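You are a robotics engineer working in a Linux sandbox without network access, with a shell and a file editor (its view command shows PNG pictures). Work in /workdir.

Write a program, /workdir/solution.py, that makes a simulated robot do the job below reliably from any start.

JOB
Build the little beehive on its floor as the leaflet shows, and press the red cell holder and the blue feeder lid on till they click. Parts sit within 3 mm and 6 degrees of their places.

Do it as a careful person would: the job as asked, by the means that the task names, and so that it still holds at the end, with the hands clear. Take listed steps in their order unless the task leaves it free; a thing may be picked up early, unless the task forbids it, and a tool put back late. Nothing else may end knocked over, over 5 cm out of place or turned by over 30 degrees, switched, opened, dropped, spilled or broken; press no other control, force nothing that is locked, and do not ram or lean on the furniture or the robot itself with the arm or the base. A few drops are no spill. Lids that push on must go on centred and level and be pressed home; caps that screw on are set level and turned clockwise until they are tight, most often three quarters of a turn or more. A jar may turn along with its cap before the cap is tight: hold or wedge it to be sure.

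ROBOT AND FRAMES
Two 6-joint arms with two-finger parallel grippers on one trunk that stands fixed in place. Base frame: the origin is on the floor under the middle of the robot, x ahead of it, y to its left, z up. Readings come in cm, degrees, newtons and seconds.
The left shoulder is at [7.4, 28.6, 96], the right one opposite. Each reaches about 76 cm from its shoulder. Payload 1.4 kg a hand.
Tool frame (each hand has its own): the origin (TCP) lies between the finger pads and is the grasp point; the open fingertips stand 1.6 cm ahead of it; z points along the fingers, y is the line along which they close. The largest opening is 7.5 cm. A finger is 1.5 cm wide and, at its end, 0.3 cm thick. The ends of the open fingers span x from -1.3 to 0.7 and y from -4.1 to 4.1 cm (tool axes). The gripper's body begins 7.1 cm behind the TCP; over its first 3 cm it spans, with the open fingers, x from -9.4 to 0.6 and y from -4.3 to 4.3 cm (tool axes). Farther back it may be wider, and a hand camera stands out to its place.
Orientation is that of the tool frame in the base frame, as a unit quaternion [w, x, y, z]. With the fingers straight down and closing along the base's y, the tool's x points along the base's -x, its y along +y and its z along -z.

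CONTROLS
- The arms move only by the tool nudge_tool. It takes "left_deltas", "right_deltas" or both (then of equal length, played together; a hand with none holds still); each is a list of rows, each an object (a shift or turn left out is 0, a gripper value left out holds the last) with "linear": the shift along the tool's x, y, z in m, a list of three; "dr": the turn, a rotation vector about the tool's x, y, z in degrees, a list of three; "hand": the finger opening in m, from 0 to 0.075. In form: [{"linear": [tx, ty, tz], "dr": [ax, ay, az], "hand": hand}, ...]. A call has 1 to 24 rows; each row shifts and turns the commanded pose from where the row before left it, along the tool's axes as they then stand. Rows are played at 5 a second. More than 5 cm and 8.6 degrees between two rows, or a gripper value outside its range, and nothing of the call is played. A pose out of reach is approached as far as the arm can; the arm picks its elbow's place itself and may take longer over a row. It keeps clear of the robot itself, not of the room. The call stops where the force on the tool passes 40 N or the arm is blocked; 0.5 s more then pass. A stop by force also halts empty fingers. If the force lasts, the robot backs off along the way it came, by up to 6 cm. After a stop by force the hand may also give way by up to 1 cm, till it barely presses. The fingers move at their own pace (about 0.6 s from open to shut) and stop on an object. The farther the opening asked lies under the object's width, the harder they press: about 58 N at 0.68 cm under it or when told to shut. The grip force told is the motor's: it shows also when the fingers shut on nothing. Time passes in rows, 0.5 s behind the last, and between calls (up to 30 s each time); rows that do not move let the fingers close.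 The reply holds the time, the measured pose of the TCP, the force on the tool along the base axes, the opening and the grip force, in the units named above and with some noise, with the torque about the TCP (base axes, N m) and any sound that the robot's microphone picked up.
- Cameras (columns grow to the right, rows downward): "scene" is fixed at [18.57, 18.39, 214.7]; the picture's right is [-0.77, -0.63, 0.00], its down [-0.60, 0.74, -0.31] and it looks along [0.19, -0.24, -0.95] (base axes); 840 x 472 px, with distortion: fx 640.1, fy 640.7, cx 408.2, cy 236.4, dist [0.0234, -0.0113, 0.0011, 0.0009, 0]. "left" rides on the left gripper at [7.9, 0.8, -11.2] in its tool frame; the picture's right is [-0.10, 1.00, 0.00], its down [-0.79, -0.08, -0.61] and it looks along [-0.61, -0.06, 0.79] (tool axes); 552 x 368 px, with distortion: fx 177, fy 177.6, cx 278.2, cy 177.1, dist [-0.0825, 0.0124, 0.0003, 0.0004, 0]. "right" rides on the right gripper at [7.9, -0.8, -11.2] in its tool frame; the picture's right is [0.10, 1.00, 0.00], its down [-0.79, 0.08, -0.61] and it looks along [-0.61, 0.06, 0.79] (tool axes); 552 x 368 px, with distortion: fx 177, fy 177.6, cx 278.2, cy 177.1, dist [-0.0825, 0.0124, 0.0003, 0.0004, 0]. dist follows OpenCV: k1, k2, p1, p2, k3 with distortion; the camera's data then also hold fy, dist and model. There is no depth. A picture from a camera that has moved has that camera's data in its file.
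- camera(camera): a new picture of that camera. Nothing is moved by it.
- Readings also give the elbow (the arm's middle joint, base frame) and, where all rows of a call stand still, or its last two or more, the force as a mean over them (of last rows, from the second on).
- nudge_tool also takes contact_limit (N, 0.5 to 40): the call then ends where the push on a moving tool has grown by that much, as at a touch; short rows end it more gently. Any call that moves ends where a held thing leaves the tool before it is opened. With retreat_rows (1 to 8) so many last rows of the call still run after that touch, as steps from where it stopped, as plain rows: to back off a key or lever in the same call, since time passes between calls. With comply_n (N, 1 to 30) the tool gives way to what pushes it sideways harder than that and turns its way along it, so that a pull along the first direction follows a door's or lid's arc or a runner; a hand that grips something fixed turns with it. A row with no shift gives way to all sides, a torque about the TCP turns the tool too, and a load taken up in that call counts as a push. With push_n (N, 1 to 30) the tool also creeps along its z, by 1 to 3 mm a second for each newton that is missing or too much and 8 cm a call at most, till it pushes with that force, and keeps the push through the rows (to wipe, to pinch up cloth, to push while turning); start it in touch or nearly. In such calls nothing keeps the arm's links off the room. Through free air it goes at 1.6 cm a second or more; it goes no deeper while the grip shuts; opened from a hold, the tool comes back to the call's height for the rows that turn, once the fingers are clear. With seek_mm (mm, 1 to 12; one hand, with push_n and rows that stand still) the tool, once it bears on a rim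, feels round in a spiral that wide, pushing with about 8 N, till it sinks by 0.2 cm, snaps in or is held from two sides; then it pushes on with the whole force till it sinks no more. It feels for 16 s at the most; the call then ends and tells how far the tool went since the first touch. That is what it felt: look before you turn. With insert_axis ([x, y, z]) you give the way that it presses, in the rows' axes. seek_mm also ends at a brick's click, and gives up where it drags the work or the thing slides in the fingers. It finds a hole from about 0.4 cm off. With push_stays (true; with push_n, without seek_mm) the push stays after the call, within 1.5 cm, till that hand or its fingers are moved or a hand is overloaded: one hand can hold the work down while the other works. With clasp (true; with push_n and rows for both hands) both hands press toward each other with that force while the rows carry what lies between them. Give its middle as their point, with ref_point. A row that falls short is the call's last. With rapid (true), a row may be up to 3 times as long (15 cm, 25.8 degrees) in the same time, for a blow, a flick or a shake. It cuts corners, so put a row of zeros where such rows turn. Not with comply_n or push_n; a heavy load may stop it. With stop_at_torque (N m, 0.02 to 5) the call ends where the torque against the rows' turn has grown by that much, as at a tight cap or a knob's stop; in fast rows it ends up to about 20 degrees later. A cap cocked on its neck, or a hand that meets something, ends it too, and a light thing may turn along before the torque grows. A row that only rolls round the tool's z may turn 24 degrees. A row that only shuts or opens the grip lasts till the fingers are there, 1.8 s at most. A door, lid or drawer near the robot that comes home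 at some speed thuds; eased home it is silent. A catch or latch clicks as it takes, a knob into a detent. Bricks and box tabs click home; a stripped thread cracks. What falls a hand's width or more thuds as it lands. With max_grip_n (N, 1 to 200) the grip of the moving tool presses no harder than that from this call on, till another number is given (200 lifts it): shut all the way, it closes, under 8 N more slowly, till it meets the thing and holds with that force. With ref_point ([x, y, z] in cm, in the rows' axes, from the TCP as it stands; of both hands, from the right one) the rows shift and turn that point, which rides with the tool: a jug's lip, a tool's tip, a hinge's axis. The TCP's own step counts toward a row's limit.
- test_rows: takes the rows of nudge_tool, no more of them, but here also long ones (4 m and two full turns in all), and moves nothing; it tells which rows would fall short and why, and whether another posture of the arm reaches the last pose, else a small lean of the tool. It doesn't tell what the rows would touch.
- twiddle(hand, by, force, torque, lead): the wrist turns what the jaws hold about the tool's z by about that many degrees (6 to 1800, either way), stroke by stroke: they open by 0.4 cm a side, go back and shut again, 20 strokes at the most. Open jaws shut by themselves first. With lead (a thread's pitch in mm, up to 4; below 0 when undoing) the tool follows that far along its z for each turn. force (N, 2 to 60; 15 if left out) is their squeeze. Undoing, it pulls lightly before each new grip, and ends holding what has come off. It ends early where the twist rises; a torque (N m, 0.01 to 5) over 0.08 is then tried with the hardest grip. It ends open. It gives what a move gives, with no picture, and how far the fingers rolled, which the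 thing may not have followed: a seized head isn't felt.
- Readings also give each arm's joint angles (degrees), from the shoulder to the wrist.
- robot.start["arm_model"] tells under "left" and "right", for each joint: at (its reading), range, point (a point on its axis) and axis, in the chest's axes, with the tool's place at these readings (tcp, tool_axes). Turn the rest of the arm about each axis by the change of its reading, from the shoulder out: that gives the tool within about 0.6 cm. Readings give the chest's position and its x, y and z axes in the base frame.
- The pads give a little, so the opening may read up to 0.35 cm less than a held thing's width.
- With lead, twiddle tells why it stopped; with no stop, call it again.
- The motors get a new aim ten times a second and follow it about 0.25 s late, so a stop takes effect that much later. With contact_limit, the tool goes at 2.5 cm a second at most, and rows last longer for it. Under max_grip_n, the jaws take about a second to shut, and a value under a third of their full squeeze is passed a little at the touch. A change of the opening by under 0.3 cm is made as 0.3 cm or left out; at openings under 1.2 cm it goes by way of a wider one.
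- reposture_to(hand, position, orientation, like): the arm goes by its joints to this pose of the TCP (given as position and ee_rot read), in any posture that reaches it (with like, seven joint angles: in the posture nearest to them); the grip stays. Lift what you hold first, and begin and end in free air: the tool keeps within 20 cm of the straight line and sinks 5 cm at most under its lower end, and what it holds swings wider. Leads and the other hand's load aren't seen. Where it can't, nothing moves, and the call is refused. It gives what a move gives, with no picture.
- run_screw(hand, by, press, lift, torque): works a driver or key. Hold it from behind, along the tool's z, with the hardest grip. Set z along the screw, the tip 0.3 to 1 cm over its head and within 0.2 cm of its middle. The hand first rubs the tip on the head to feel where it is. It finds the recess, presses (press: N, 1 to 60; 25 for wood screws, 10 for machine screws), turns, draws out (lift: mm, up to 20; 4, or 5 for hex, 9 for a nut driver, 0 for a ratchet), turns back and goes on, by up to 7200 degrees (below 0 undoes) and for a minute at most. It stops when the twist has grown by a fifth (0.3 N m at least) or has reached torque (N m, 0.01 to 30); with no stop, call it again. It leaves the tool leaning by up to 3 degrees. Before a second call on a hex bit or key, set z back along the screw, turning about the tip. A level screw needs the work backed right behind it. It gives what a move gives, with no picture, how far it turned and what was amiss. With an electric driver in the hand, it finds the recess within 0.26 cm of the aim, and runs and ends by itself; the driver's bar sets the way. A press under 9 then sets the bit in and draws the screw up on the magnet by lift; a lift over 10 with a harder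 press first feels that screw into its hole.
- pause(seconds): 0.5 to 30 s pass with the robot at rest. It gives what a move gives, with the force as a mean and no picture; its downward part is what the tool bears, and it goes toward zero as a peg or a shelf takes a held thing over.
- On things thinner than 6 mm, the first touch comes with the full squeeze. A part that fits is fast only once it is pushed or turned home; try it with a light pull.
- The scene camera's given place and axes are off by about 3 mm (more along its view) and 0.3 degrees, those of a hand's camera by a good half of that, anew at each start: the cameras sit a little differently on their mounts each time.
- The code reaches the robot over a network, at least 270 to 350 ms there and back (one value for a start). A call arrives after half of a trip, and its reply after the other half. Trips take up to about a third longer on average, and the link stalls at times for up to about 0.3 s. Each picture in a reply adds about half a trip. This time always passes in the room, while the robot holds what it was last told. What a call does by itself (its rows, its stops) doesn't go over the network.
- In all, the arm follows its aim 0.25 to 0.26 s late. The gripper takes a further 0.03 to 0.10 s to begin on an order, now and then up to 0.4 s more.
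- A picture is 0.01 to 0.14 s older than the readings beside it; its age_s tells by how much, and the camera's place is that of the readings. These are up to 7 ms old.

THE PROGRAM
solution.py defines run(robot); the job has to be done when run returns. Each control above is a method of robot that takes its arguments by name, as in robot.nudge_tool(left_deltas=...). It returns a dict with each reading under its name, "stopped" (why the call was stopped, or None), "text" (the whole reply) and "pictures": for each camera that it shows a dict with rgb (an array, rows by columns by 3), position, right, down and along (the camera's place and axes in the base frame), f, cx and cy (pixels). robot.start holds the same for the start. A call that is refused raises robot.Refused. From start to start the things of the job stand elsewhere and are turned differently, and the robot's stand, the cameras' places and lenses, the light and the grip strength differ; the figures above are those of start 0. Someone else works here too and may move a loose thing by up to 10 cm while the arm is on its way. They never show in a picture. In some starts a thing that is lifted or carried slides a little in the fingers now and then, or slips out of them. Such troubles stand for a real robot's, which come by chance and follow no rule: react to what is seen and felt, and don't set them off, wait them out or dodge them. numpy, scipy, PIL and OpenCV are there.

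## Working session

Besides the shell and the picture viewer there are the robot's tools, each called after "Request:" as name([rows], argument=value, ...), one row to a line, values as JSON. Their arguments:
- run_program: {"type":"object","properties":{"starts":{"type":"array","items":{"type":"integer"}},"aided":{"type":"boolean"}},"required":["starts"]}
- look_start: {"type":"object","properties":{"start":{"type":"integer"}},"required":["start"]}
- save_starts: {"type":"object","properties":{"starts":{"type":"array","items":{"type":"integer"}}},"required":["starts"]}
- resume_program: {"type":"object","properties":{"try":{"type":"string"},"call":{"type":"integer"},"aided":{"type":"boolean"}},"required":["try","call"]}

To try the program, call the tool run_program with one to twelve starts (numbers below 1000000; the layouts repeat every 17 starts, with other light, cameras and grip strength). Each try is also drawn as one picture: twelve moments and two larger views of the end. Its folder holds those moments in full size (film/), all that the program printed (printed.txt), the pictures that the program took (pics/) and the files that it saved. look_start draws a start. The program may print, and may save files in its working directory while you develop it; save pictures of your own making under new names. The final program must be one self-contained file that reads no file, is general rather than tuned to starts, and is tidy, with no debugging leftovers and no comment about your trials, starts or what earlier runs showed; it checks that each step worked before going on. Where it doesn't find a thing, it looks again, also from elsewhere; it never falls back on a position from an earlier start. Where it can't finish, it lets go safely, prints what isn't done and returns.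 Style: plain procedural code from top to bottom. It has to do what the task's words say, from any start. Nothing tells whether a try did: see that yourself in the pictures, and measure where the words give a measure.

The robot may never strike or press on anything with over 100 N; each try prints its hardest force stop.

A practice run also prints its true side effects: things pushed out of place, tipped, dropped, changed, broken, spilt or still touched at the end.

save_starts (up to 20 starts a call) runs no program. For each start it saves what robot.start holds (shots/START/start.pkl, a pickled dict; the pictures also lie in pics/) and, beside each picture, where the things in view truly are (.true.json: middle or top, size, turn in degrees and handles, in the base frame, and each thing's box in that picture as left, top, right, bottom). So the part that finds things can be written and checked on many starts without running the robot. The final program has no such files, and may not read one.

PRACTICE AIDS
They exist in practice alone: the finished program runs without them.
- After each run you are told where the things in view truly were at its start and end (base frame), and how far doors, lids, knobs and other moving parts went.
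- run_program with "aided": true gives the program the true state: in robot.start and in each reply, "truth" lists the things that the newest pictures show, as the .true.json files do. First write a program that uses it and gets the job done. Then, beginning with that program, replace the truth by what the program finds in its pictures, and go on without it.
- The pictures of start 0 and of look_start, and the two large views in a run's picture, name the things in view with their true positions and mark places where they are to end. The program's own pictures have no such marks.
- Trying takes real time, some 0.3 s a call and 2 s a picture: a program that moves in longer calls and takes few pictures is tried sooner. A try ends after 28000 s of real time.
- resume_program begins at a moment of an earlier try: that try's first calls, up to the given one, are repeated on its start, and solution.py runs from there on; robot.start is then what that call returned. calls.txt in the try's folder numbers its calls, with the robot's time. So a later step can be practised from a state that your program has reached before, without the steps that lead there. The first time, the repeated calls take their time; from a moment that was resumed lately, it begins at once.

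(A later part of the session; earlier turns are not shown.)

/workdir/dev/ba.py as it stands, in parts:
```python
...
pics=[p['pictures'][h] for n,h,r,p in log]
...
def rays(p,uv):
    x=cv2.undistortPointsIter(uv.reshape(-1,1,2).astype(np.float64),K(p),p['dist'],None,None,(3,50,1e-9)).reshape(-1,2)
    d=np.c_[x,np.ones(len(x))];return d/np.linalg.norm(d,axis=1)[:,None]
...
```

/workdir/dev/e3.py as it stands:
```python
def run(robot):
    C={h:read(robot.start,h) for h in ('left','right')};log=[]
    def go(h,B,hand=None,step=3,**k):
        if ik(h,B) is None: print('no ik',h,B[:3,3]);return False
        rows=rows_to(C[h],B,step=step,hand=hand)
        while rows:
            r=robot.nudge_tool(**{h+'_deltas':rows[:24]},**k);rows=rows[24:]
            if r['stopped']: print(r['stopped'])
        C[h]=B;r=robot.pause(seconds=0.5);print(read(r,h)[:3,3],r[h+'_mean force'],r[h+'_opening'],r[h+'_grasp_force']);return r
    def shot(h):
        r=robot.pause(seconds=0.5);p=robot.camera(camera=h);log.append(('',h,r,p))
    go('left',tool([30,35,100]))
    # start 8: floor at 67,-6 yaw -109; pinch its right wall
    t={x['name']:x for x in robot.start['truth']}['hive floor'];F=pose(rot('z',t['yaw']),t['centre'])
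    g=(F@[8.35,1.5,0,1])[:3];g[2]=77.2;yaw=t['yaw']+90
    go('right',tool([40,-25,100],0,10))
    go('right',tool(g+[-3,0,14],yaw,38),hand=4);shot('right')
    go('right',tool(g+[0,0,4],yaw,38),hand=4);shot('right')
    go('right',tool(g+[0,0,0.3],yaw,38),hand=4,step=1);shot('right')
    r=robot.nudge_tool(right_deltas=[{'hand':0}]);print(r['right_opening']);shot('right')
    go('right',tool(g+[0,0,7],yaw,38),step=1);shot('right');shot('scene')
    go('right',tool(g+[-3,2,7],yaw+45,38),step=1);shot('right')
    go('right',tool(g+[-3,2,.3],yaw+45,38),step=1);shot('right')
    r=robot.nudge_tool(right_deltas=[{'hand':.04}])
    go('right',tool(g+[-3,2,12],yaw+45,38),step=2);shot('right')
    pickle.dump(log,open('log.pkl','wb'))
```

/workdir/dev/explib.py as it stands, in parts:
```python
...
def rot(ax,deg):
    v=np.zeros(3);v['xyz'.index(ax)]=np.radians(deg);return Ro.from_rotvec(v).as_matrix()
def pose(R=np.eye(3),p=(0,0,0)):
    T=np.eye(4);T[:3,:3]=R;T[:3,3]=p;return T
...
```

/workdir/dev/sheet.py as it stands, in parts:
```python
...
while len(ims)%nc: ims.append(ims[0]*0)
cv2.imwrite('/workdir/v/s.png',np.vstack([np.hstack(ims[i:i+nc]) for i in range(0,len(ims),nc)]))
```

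```bash
cd /workdir && cat > dev/rect.py <<'E'
import sys,pickle,numpy as np,cv2
sys.path.insert(0,'/workdir/dev')
from ba import *
T=pickle.load(open('dev/ba.pkl','rb'))
def proj(i,P,T=T):
    p=pics[i];Q=(P-T[i][:3,3])@T[i][:3,:3];x=Q[...,0]/Q[...,2];y=Q[...,1]/Q[...,2];r=x*x+y*y;k1,k2,p1,p2,_=p['dist'];k=1+k1*r+k2*r*r
    return np.stack([p['cx']+p['f']*(x*k+2*p1*x*y+p2*(r+2*x*x)),p['cy']+p['fy']*(y*k+p1*(r+2*y*y)+2*p2*x*y)],-1)
def rect(i,O,u,v,w,h,s,T=T):
    a,b=np.meshgrid((np.arange(int(w*s))+.5)/s-w/2,h/2-(np.arange(int(h*s))+.5)/s)
    uv=proj(i,O+a[...,None]*u+b[...,None]*v,T).astype(np.float32)
    return cv2.remap(pics[i]['rgb'],uv,None,cv2.INTER_CUBIC)[...,::-1].copy()
def tri(obs):
    A=np.zeros((3,3));b=np.zeros(3);L=[]
    for i,(u,v) in obs:
        d=T[i][:3,:3]@rays(pics[i],np.array([[551-(u%828+.5)/1.5+.5,367-(v%552+.5)/1.5+.5]]))[0];M=np.eye(3)-np.outer(d,d);A+=M;b+=M@T[i][:3,3];L.append((M,T[i][:3,3]))
    X=np.linalg.solve(A,b);return X,[round(float(np.linalg.norm(M@(X-c))),2) for M,c in L]
if __name__=='__main__':
    print('floor far-left top',tri([(22,(391,327)),(23,(1207,348)),(24,(428,808)),(25,(1198,753)),(27,(1033,1410))]))
    print('floor far-right top',tri([(22,(578,454)),(24,(672,928)),(25,(1379,847)),(26,(495,1436)),(27,(1236,1354)),(29,(247,375))]))
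    print('floor near-left top',tri([(22,(262,411)),(23,(994,472)),(24,(281,887)),(25,(1070,818)),(26,(164,1402))]))
    print('landing near-left',tri([(22,(249,493)),(24,(268,985)),(25,(1060,883)),(26,(136,1472))]))
    print('crown far-right',tri([(8,(583,326)),(11,(1562,301)),(14,(268,908)),(22,(73,348)),(24,(55,837))]))
    print('crown far-left',tri([(8,(337,338)),(11,(1356,311)),(38,(197,1287))]))
    print('roof far-right',tri([(5,(1309,1438)),(22,(246,221)),(14,(110,759))]))
    print('box far-left',tri([(29,(337,319)),(30,(1210,338)),(25,(1578,791)),(26,(709,1373))]))
    print('box near-left',tri([(29,(203,462)),(30,(1036,541)),(25,(1569,962)),(26,(674,1612))]))
    print('box far-right',tri([(29,(546,388)),(30,(1479,424))]))
E
python3 dev/rect.py
```

```text
floor far-left top (array([58.6 ,  0.32, 77.05]), [0.18, 0.15, 0.09, 0.13, 0.1])
floor far-right top (array([ 55.39, -16.8 ,  77.03]), [0.08, 0.13, 0.19, 0.03, 0.22, 0.42])
floor near-left top (array([46.13,  2.45, 77.67]), [0.31, 0.13, 0.17, 0.13, 0.15])
landing near-left (array([42.63, -0.63, 76.55]), [0.36, 0.21, 0.1, 0.16])
crown far-right (array([38.01, 11.04, 78.45]), [1.88, 3.17, 4.38, 4.99, 3.16])
crown far-left (array([38.25, 26.48, 75.25]), [0.23, 0.29, 0.28])
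roof far-right (array([57.71, 17.66, 82.52]), [0.78, 1.67, 1.96])
box far-left (array([ 59.23, -25.39,  82.58]), [0.17, 0.21, 0.15, 0.15])
box near-left (array([ 46.76, -21.39,  83.09]), [0.04, 0.11, 0.1, 0.09])
box far-right (array([ 54.08, -42.1 ,  82.43]), [0.04, 0.04])
```

```bash
mkdir -p /workdir/src && cd /workdir && cat > dev/al.py <<'E'
import sys;sys.path.insert(0,'/workdir/dev')
from rect import *
import json
tr={t['name']:t for t in json.load(open('shots/3/pics/000_scene.true.json'))['things']}
def P(n): 
    t=tr[n];return pose(rot('z',t['yaw']),t['centre'][:2]+[74])
A=np.array([[58.6,0.32,77.05],[55.39,-16.8,77.03],[46.13,2.45,77.67],[38.25,26.48,75.25],[59.23,-25.39,82.58],[46.76,-21.39,83.09],[54.08,-42.1,82.43]])
B=np.array([(P(n)@np.r_[p,1])[:3] for n,p in [('hive floor',(-8.9,8,3.2)),('hive floor',(8.9,8,3.2)),('hive floor',(-8.9,-5,3.2)),('crown board',(-8.9,6.5,.6)),('brood box',(8.9,-6.5,9)),('brood box',(8.9,6.5,9)),('brood box',(-8.9,-6.5,9))]])
a,b=A-A.mean(0),B-B.mean(0);R=Ro.align_vectors(b,a)[0];s=np.sqrt((b**2).sum()/(a**2).sum())
print(np.degrees(R.as_rotvec()),s,R.apply(a)*s-b,B.mean(0)-A.mean(0))
T2=[pose(R.as_matrix()@t[:3,:3],R.apply(t[:3,3]-A.mean(0))*s+B.mean(0)) for t in T]
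pickle.dump(T2,open('dev/ba2.pkl','wb'))
E
python3 dev/al.py
cat > dev/rv.py <<'E'
import sys;sys.path.insert(0,'/workdir/dev')
from rect import *
import json,os
tr={t['name']:t for t in json.load(open('shots/3/pics/000_scene.true.json'))['things']}
def P(n): 
    t=tr[n];return pose(rot('z',t['yaw']),t['centre'][:2]+[74])
T2=pickle.load(open('dev/ba2.pkl','rb'))
def grid(im,c,w,h,s):
    for a in range(int(np.ceil(c[0]-w/2)),int(np.floor(c[0]+w/2))+1):
        x=int((a-c[0]+w/2)*s);cv2.putText(im,str(a),(x-4,12),0,.4,(0,255,255),1)
        for b in range(int(np.ceil(c[1]-h/2)),int(np.floor(c[1]+h/2))+1):
            y=int((h/2-b+c[1])*s);cv2.circle(im,(x,y),1,(255,0,255),-1);cv2.putText(im,str(b),(0,y+4),0,.4,(0,255,255),1)
    return im
def top(i,F,c,z,w,h,s,TT=T2): return grid(rect(i,(F@[c[0],c[1],z,1])[:3],F[:3,0],F[:3,1],w,h,s,TT),c,w,h,s)
def front(i,F,c,y,w,h,s,TT=T2): return grid(rect(i,(F@[c[0],y,c[1],1])[:3],F[:3,0],F[:3,2],w,h,s,TT),c,w,h,s)
def side(i,F,c,x,w,h,s,TT=T2): return grid(rect(i,(F@[x,c[0],c[1],1])[:3],F[:3,1],F[:3,2],w,h,s,TT),c,w,h,s)
def save(ims,nc):
    H=max(i.shape[0] for i in ims);W=max(i.shape[1] for i in ims)
    ims=[np.pad(i,((0,H-i.shape[0]),(0,W-i.shape[1]),(0,0))) for i in ims]
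    while len(ims)%nc: ims.append(ims[0]*0)
    cv2.imwrite('/workdir/v/s.png',np.vstack([np.hstack(ims[i:i+nc]) for i in range(0,len(ims),nc)]))
if __name__=='__main__':
    F=P('hive floor')@pose(p=(0,1.5,0))
    save([top(24,F,(0,-1.5),1.7,20,18,40),top(27,F,(0,-1.5),1.7,20,18,40),top(24,F,(0,-1.5),3.2,20,18,40),top(27,F,(0,-1.5),3.2,20,18,40)],2)
E
python3 dev/rv.py
```

```text
[-0.6  -1.75  0.43] 1.0017282401492682 [[ 0.11 -0.19 -0.03]
 [ 0.11  0.17  0.03]
 [ 0.39 -0.4   0.19]
 [-0.39  0.25 -0.13]
 [-0.02 -0.17 -0.  ]
 [-0.05  0.17  0.08]
 [-0.14  0.17 -0.13]] [-0.06  0.22  0.01]
```

View /workdir/v/s.png

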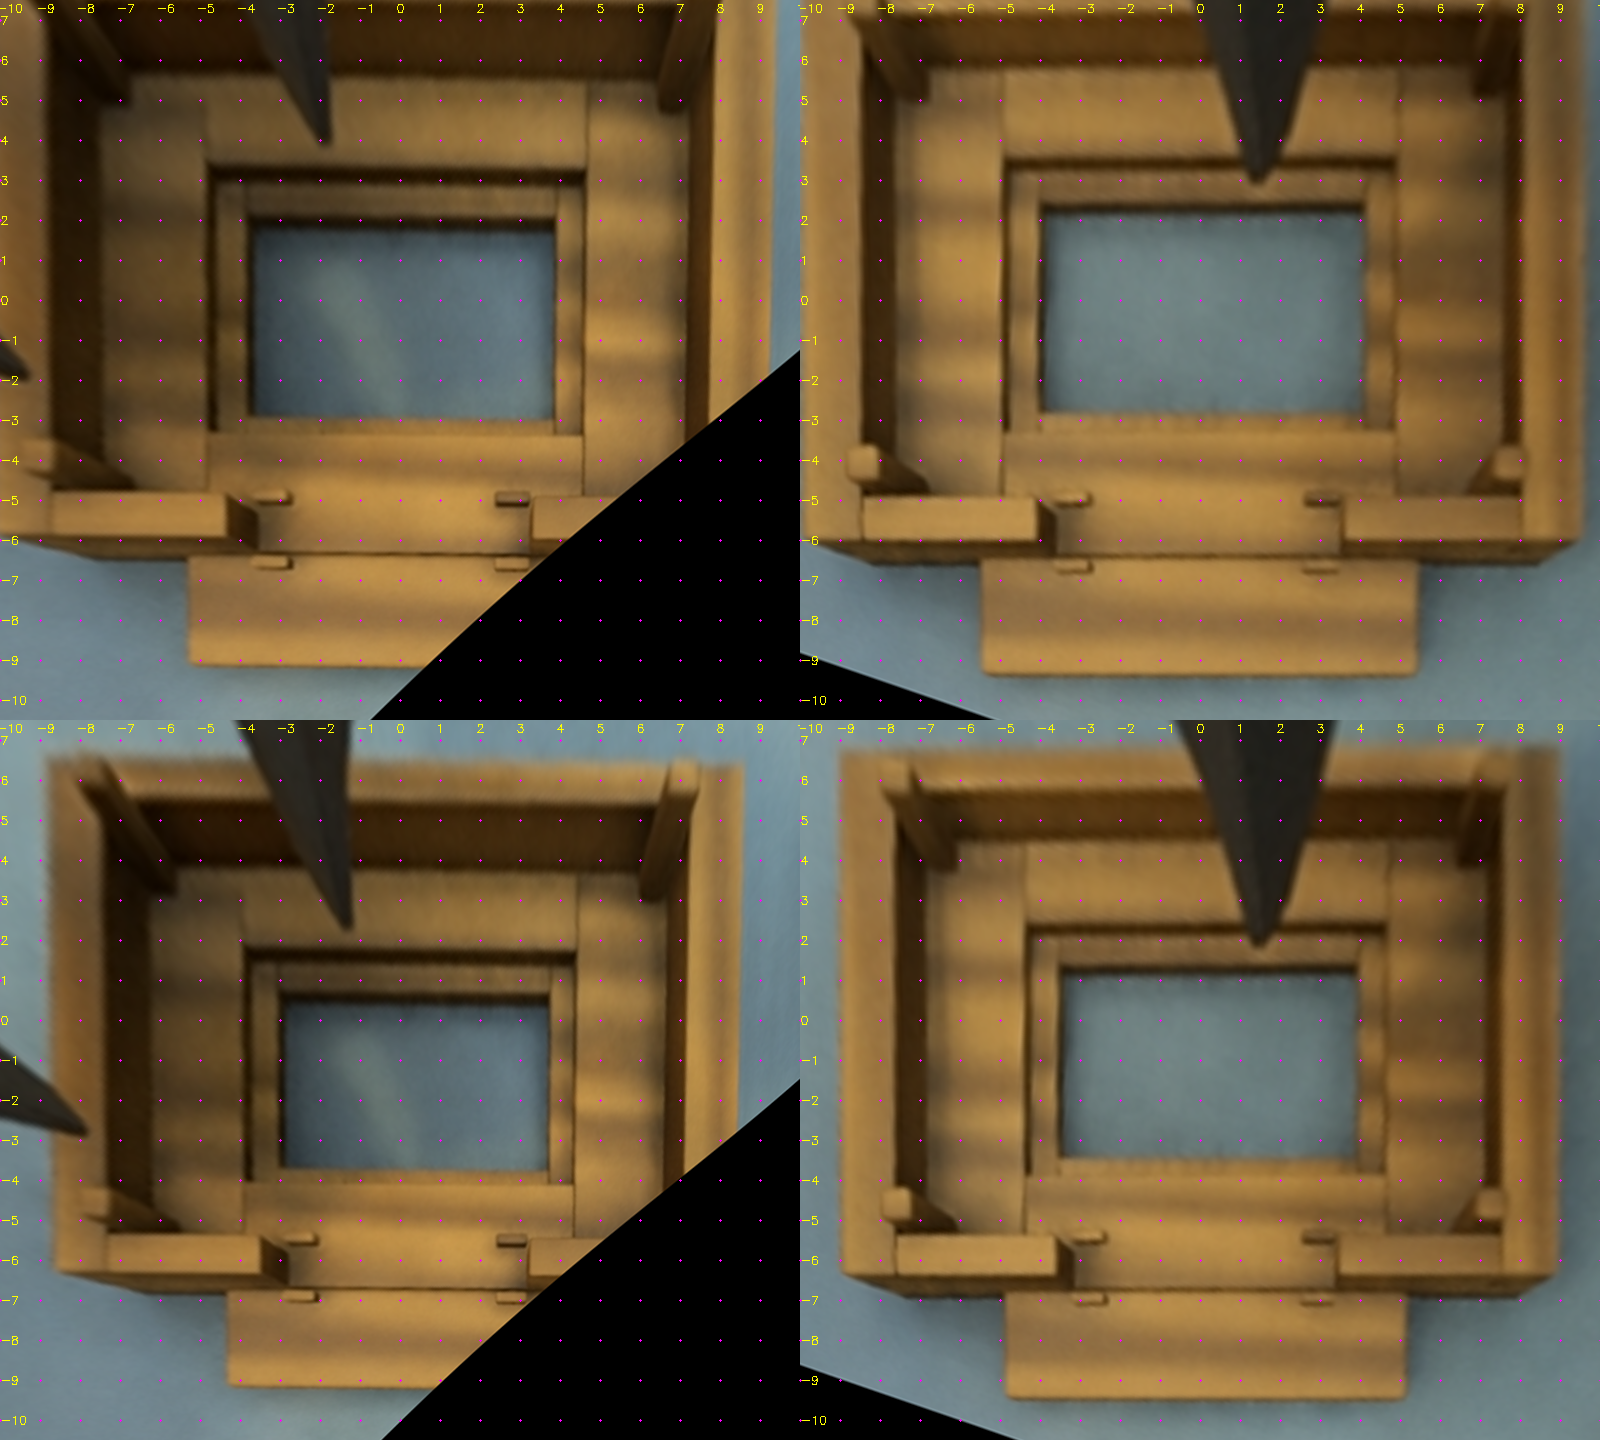

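```bash
cd /workdir && cat > dev/t.py <<'E'
from rv import *
B=P('brood box');S=P('frame stand');C=P('crown board');R_=P('hive roof');G=P('floor grille')
save([top(29,B,(0,0),9,20,15,36),top(32,B,(0,0),9,20,15,36),top(33,S,(0,0),8.8,20,15,36),front(14,S@pose(rot('z',90)),(0,4.5),7.2,20,12,36),top(8,C,(0,0),.6,20,15,36),top(8,C,(0,0),2.4,20,15,36),top(5,R_,(0,0),7.8,22,15,33),top(14,G,(0,0),.3,13,9,55)],2)
E
python3 dev/t.py
```

```text
(no output)
```

View /workdir/v/s.png

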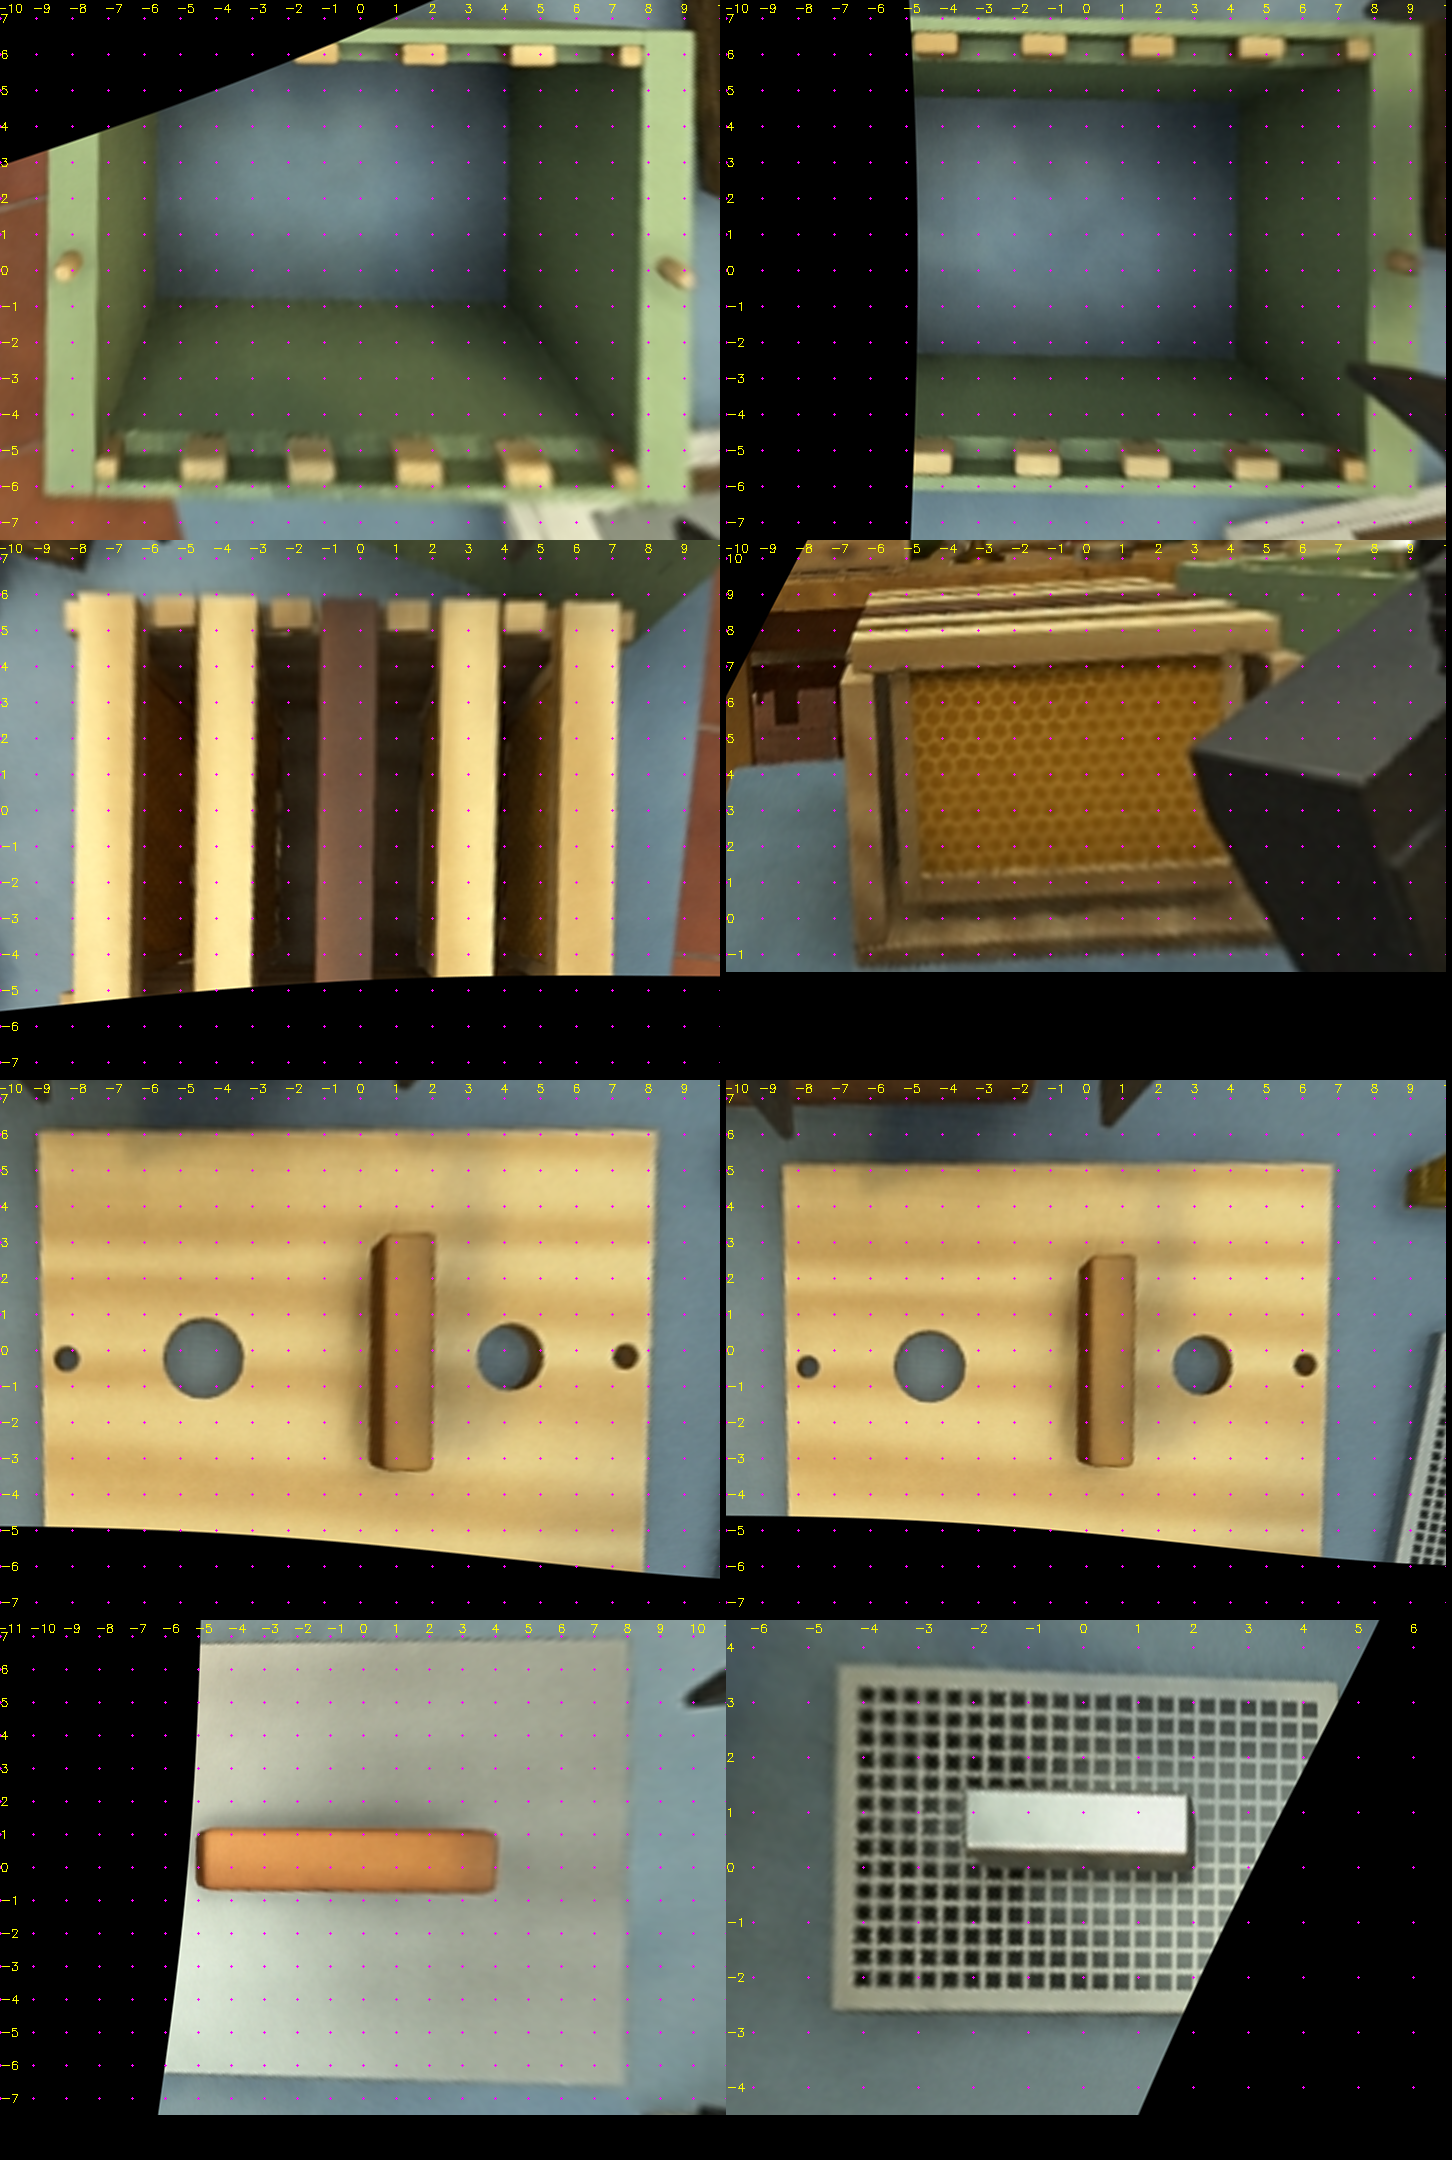

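```bash
cd /workdir && cat > src/a_geometry.py <<'E'
"""Builds the little beehive as its leaflet shows.

Every part has a shape model whose edges are fitted to the cameras' pictures. The fits tell where the parts are, where
the hands truly are and how a part sits in the fingers; the hands are steered by them. Lengths are in cm, angles in
degrees, poses are 4 x 4 matrices, and a part's origin is the middle of its underside.
"""
import itertools

import cv2
import numpy as np
from scipy.spatial import ConvexHull
from scipy.spatial.transform import Rotation

# ---------------------------------------------------------------------------------------------------------- geometry

UP = np.array([0.0, 0.0, 1.0])


def pose(place=(0, 0, 0), axes=np.eye(3)):
    out = np.eye(4)
    out[:3, :3], out[:3, 3] = axes, place
    return out


def turned(x=0.0, y=0.0, z=0.0):
    """The pose that turns by the rotation vector (x, y, z)."""
    return pose(axes=cv2.Rodrigues(np.radians([float(x), float(y), float(z)]))[0])


def shifted(x=0.0, y=0.0, z=0.0):
    return pose((x, y, z))


def stepped(step):
    """The pose of a step: three shifts and a rotation vector."""
    return shifted(*step[:3]) @ turned(*step[3:])


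def inverse(frame):
    return pose(-frame[:3, :3].T @ frame[:3, 3], frame[:3, :3].T)


def step_between(first, second):
    """The step, in the first pose's axes, that leads to the second."""
    change = inverse(first) @ second
    return np.r_[change[:3, 3], Rotation.from_matrix(change[:3, :3]).as_rotvec(degrees=True)]


def between(first, second, share):
    return first @ stepped(step_between(first, second) * share)


def carried(frame, points):
    return points @ frame[:3, :3].T + frame[:3, 3]


def into(frame, points):
    return (points - frame[:3, 3]) @ frame[:3, :3]


def length(vectors):
    return np.sqrt(np.sum(np.square(vectors), axis=-1))


def unit(vectors):
    return vectors / (length(vectors)[..., None] + 1e-12)


def yaw_of(frame):
    return np.degrees(np.arctan2(frame[1, 0] - frame[0, 1], frame[0, 0] + frame[1, 1]))


def tilt_of(frame):
    return np.degrees(np.arccos(np.clip(frame[2, 2], -1, 1)))


def wrapped(angle, period=360.0):
    return (angle + period / 2) % period - period / 2
E
cat > src/b_shapes.py <<'E'


# ------------------------------------------------------------------------------------------------------------ shapes
# A box is (x from, x to, y from, y to, z from, z to); a tube is (x, y, inner radius, outer radius, z from, z to).

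def mirrored(box, axes):
    """The box and its mirror images in x, y or both."""
    boxes = [box]
    if "x" in axes:
        boxes += [(-b[1], -b[0]) + b[2:] for b in boxes]
    if "y" in axes:
        boxes += [b[:2] + (-b[3], -b[2]) + b[4:] for b in boxes]
    return boxes


def depth_outside(shape, points):
    """How far the points lie outside the shape; below zero inside."""
    depth = np.full(len(points), np.inf)
    for box in shape["boxes"]:
        over = np.maximum(box[0::2] - points, points - box[1::2])
        depth = np.minimum(depth, length(np.maximum(over, 0)) + np.minimum(over.max(axis=1), 0))
    for x, y, inner, outer, low, high in shape["tubes"]:
        radius = np.hypot(points[:, 0] - x, points[:, 1] - y)
        across = np.maximum(radius - outer, inner - radius) if inner else radius - outer
        over = np.c_[across, np.maximum(low - points[:, 2], points[:, 2] - high)]
        depth = np.minimum(depth, length(np.maximum(over, 0)) + np.minimum(over.max(axis=1), 0))
    return depth


def circle(x, y, radius, z, spacing):
    angles = np.linspace(0, 2 * np.pi, max(12, int(2 * np.pi * radius / spacing)), endpoint=False)
    outward = np.c_[np.cos(angles), np.sin(angles), 0 * angles]
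    return np.array([x, y, z]) + radius * outward, np.cross(UP, outward), outward


def make_shape(boxes=(), tubes=(), holes=(), spacing=0.3):
    """A shape with points along its creases. Holes (x, y, radius, z) only add their rims."""
    shape = {"boxes": np.array(boxes, float).reshape(-1, 6), "tubes": np.array(tubes, float).reshape(-1, 6)}
    lines = []
    for box, axis, i, j in itertools.product(shape["boxes"], range(3), (0, 1), (0, 1)):
        first, second = (axis + 1) % 3, (axis + 2) % 3
        low, high = box[2 * axis:2 * axis + 2]
        count = max(1, int((high - low) / spacing))
        points = np.zeros((count, 3))
        points[:, axis] = low + (np.arange(count) + 0.5) * (high - low) / count
        points[:, first], points[:, second] = box[2 * first + i], box[2 * second + j]
        lines.append([points] + [np.tile(np.eye(3)[k], (count, 1)) for k in (axis, first)])
    for x, y, inner, outer, low, high in shape["tubes"]:
        lines += [circle(x, y, radius, z, spacing / 2) for radius in (inner, outer) if radius for z in (low, high)]
    points, along, across = (np.vstack(column) for column in zip(*lines))
    third = np.cross(along, across)
    filled = sum(depth_outside(shape, points + 0.02 * (i * across + j * third)) < 0 for i in (-1, 1) for j in (-1, 1))
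    keep = np.flatnonzero(filled % 2 == 1)
    keep = keep[np.unique(np.round(np.c_[points, along][keep], 2), axis=0, return_index=True)[1]]
    rims = [circle(*hole, spacing / 2) for hole in holes]
    shape["points"] = np.vstack([points[keep]] + [rim[0] for rim in rims])
    shape["along"] = np.vstack([along[keep]] + [rim[1] for rim in rims])
    shape["low"], shape["high"] = shape["points"].min(axis=0), shape["points"].max(axis=0)
    return shape


def outline_of(shape, eye):
    """Points on the shape's edges as seen from eye, with the edges' directions."""
    points, along = [shape["points"]], [shape["along"]]
    for x, y, _, radius, low, high in shape["tubes"]:
        bearing = np.arctan2(eye[1] - y, eye[0] - x)
        spread = np.arccos(radius / max(np.hypot(eye[0] - x, eye[1] - y), radius))
        heights = np.arange(low + 0.1, high - 0.05, 0.15)
        for angle in (bearing - spread, bearing + spread):
            points.append(np.array([x + radius * np.cos(angle), y + radius * np.sin(angle), 0]) + np.outer(heights, UP))
            along.append(np.tile(UP, (len(heights), 1)))
    return np.vstack(points), np.vstack(along)


def slab(eye, rays, low, high):
    """Where the rays enter and leave the space between low and high, as shares of their length."""
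    first, second = (low - eye) / rays, (high - eye) / rays
    return np.minimum(first, second), np.maximum(first, second)


def within_radius(eye, rays, radius):
    """Where the rays enter and leave an upright cylinder round the origin."""
    square, cross = np.sum(rays[:, :2] ** 2, axis=1), rays[:, :2] @ eye[:2]
    root = cross ** 2 - square * (eye[:2] @ eye[:2] - radius ** 2)
    half = np.where(root > 0, np.sqrt(np.abs(root)), -1e9)
    return (-cross - half) / square, (-cross + half) / square


def first_hit(shape, eye, points, grown=0.0):
    """The share of the way from eye to each point at which the shape, grown a little, is met; inf for none."""
    rays = points - eye
    rays = np.where(np.abs(rays) < 1e-9, 1e-9, rays)
    hit = np.full(len(points), np.inf)
    enter, leave = slab(eye, rays, shape["low"] - abs(grown), shape["high"] + abs(grown))
    near = np.flatnonzero(enter.max(axis=1) < leave.min(axis=1))
    rays = rays[near]
    spans = []
    for box in shape["boxes"]:
        enter, leave = slab(eye, rays, box[0::2] - grown, box[1::2] + grown)
        spans.append((enter.max(axis=1), leave.min(axis=1)))
    for x, y, inner, outer, low, high in shape["tubes"]:
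        top, bottom = slab(eye[2], rays[:, 2], low - grown, high + grown)
        enter, leave = within_radius(eye - (x, y, 0), rays, outer + grown)
        enter, leave = np.maximum(enter, top), np.minimum(leave, bottom)
        if inner:
            hollow_from, hollow_to = within_radius(eye - (x, y, 0), rays, inner - grown)
            enter = np.where((hollow_from < enter) & (enter < hollow_to), hollow_to, enter)
        spans.append((enter, leave))
    for enter, leave in spans:
        hit[near] = np.minimum(hit[near], np.where((enter < leave) & (enter > 0), enter, np.inf))
    return hit
E
cat > dev/dims.py <<'E'
def build(D):
    g=lambda k:D[k]
    S={}
    def m(b,a): return mirrored(tuple(b),a)
    f0,f1,f2,f3=g('f_foot'),g('f_ledge'),g('f_deck'),g('f_wall')
    wx,wy,rx,ry,ix,iy,ex=g('f_wx'),g('f_wy'),g('f_rx'),g('f_ry'),g('f_ix'),g('f_iy'),g('f_ex')
    S['floor']=make_shape(m((wx,8.9,-6.5,6.5,f0,f1),'x')+m((-wx,wx,wy,6.5,f0,f1),'y')+m((rx,8.9,-6.5,6.5,f1,f2),'x')+m((-rx,rx,ry,6.5,f1,f2),'y')
        +m((ix,8.9,-6.5,6.5,f2,f3),'x')+[(-ix,ix,iy,6.5,f2,f3)]+m((ex,ix,-6.5,-iy,f2,f3),'x')
        +m((g('f_px0'),g('f_px1'),g('f_py0'),g('f_py1'),f2,3.9),'xy')+[(-g('f_lx'),g('f_lx'),-9.5,-6.5,g('f_l0'),f2)]+m((7.5,8.9,-6.5,6.5,0,f0),'x')
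        +m((g('f_c0'),g('f_c1'),-g('f_cy1'),-g('f_cy0'),f2,g('f_cz')),'x')+m((g('f_c0'),g('f_c1'),-g('f_cy3'),-g('f_cy2'),f2,g('f_cz')),'x'))
    S['grille']=make_shape([(-4.8,4.8,-3.3,3.3,0,g('g_t')),(-g('g_x'),g('g_x'),-g('g_y'),g('g_y'),g('g_t'),1.6)])
    S['block']=make_shape([(-3.4,3.4,-.6,.6,g('k_z'),g('k_h'))]+m((g('k_x'),3.4,-.6,.6,0,g('k_z')),'x'))
    h,l,ly,sz=g('b_h'),g('b_ledge'),g('b_lip'),g('b_sz');bx,by,sw=g('b_ix'),g('b_iy'),g('b_sw');sy=g('b_sy')
    S['box']=make_shape(m((bx,8.9,-6.5,6.5,0,h),'x')+m((-bx,bx,by,6.5,0,l),'y')+m((-bx,bx,ly,6.5,l,h),'y')+m((1.5-sw,1.5+sw,sy,ly,l,sz),'xy')+m((4.5-sw,4.5+sw,sy,ly,l,sz),'xy')+m((7.5-sw,7.5,sy,ly,l,sz),'xy'),[(s*g('b_px'),0,0,g('b_pr'),h,g('b_pz')) for s in(-1,1)])
    t=g('r_bar');ox,oy,iy_=g('r_ox'),g('r_oy'),g('r_iy')
    S['frame']=make_shape([(-.8,.8,-6,6,t,7.6),(-ox,ox,-iy_,iy_,0,g('r_b')),(-.2,.2,-iy_,iy_,g('r_b'),t)]+m((-ox,ox,iy_,oy,0,t),'y'))
    S['dummy']=make_shape([(-.8,.8,-6,6,t,7.6),(-g('d_x'),g('d_x'),-oy,oy,0,t)])
    S['stand']=make_shape([(-8.5,8.5,-6.3,6.3,0,g('s_b'))]+m((-8.5,8.5,g('s_y'),6.3,g('s_b'),g('s_l')),'y')+sum([m((a,b,g('s_y'),6.3,g('s_l'),g('s_h')),'xy') for a,b in((1.7-g('s_w'),1.7+g('s_w')),(5.1-g('s_w'),5.1+g('s_w')),(8.5-g('s_w'),8.5))],[]))
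    c=g('c_t')
    S['crown']=make_shape([(-8.9,8.9,-6.5,6.5,0,c),(g('c_x0'),g('c_x1'),-g('c_y'),g('c_y'),c,2.4)],holes=[(g('c_ax'),0,g('c_ar'),c),(g('c_bx'),0,g('c_br'),c),(g('c_px'),0,g('c_pr'),c),(-g('c_px'),0,g('c_pr'),c)])
    S['roof']=make_shape([(-g('o_x'),g('o_x'),-g('o_y'),g('o_y'),0,g('o_w')),(-10,10,-7.6,7.6,g('o_w'),g('o_t')),(-g('o_hx'),g('o_hx'),-g('o_hy'),g('o_hy'),g('o_t'),7.8)])
    S['holder']=make_shape(tubes=[(0,0,0,g('h_r0'),0,g('h_z')),(0,0,0,g('h_r'),g('h_z'),g('h_h'))])
    S['cup']=make_shape(tubes=[(0,0,0,g('u_r'),0,g('u_h'))])
    S['dish']=make_shape(tubes=[(0,0,0,g('i_r0'),0,g('i_z0')),(0,0,0,g('i_r'),g('i_z0'),g('i_z1')),(0,0,g('i_ri'),g('i_r'),g('i_z1'),g('i_h')),(0,0,0,g('i_pr'),g('i_z1'),g('i_pz'))])
    S['lid']=make_shape(tubes=[(0,0,0,g('l_r0'),0,g('l_z0')),(0,0,0,g('l_r'),g('l_z0'),g('l_z1')),(0,0,0,g('l_kr'),g('l_z1'),g('l_h'))])
    return S
DIM=dict(f_foot=.8,f_ledge=1.2,f_deck=1.6,f_wall=3.2,f_wx=4.2,f_wy=2.7,f_rx=4.95,f_ry=3.45,f_ix=7.7,f_iy=5.3,f_ex=3.55,f_px0=6.9,f_px1=7.55,f_py0=4.5,f_py1=5.15,f_lx=5.5,f_l0=1.2,f_c0=2.5,f_c1=3.3,f_cy0=4.9,f_cy1=5.15,f_cy2=6.65,f_cy3=6.9,f_cz=1.9,
 g_t=.3,g_x=2,g_y=.5,k_z=.6,k_h=1.55,k_x=1.2,b_h=9,b_ledge=8.2,b_lip=6.1,b_sz=8.8,b_ix=7.7,b_iy=5.3,b_sw=.6,b_sy=5.45,b_px=8.2,b_pr=.25,b_pz=9.75,r_bar=6.8,r_ox=.6,r_oy=4.9,r_iy=4.3,r_b=.6,d_x=.4,s_b=.6,s_y=5.4,s_l=7.9,s_h=8.2,s_w=.6,
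 c_t=.6,c_x0=.4,c_x1=1.6,c_y=3,c_ax=-4.3,c_ar=1.15,c_bx=4.9,c_br=.95,c_px=8.2,c_pr=.38,o_x=9.9,o_y=7.5,o_w=5.7,o_t=6,o_hx=4.5,o_hy=.9,h_r0=.85,h_z=.8,h_r=1.4,h_h=2,u_r=1.25,u_h=1.9,i_r0=1,i_z0=.5,i_r=3,i_z1=.8,i_ri=2.7,i_h=3,i_pr=.6,i_pz=2,l_r0=2.6,l_z0=.3,l_r=3,l_z1=.6,l_kr=.7,l_h=1.8)
E
cat > dev/t.py <<'E'
from rv import *
def crop(i,n,z,half,sz=400):
    c=(P(n)@[0,0,z,1])[:3];d=c-T2[i][:3,3];d/=np.linalg.norm(d);u=np.cross(d,[0,0,1]);u/=np.linalg.norm(u);v=np.cross(u,d)
    im=rect(i,c,u,v,2*half,2*half,sz/2/half,T2);cv2.putText(im,'%d el%.0f'%(i,np.degrees(np.arcsin(-d[2]))),(5,390),0,.6,(0,255,255),1);return grid(im,(0,0),2*half,2*half,sz/2/half)
save([crop(14,'queen cell holder',1,2.5),crop(40,'queen cell holder',1,2.5),crop(18,'feeder cup',1,2.5),crop(23,'feeder cup',1,2.5),crop(14,'feeder dish',1.5,4),crop(40,'feeder dish',1.5,4),crop(11,'feeder lid',1,4),crop(38,'feeder lid',1,4),crop(40,'entrance block',1,4),crop(14,'entrance block',1,4),crop(14,'hive floor',2,11),crop(23,'hive roof',4,11)],4)
E
python3 dev/t.py
```

```text
(no output)
```

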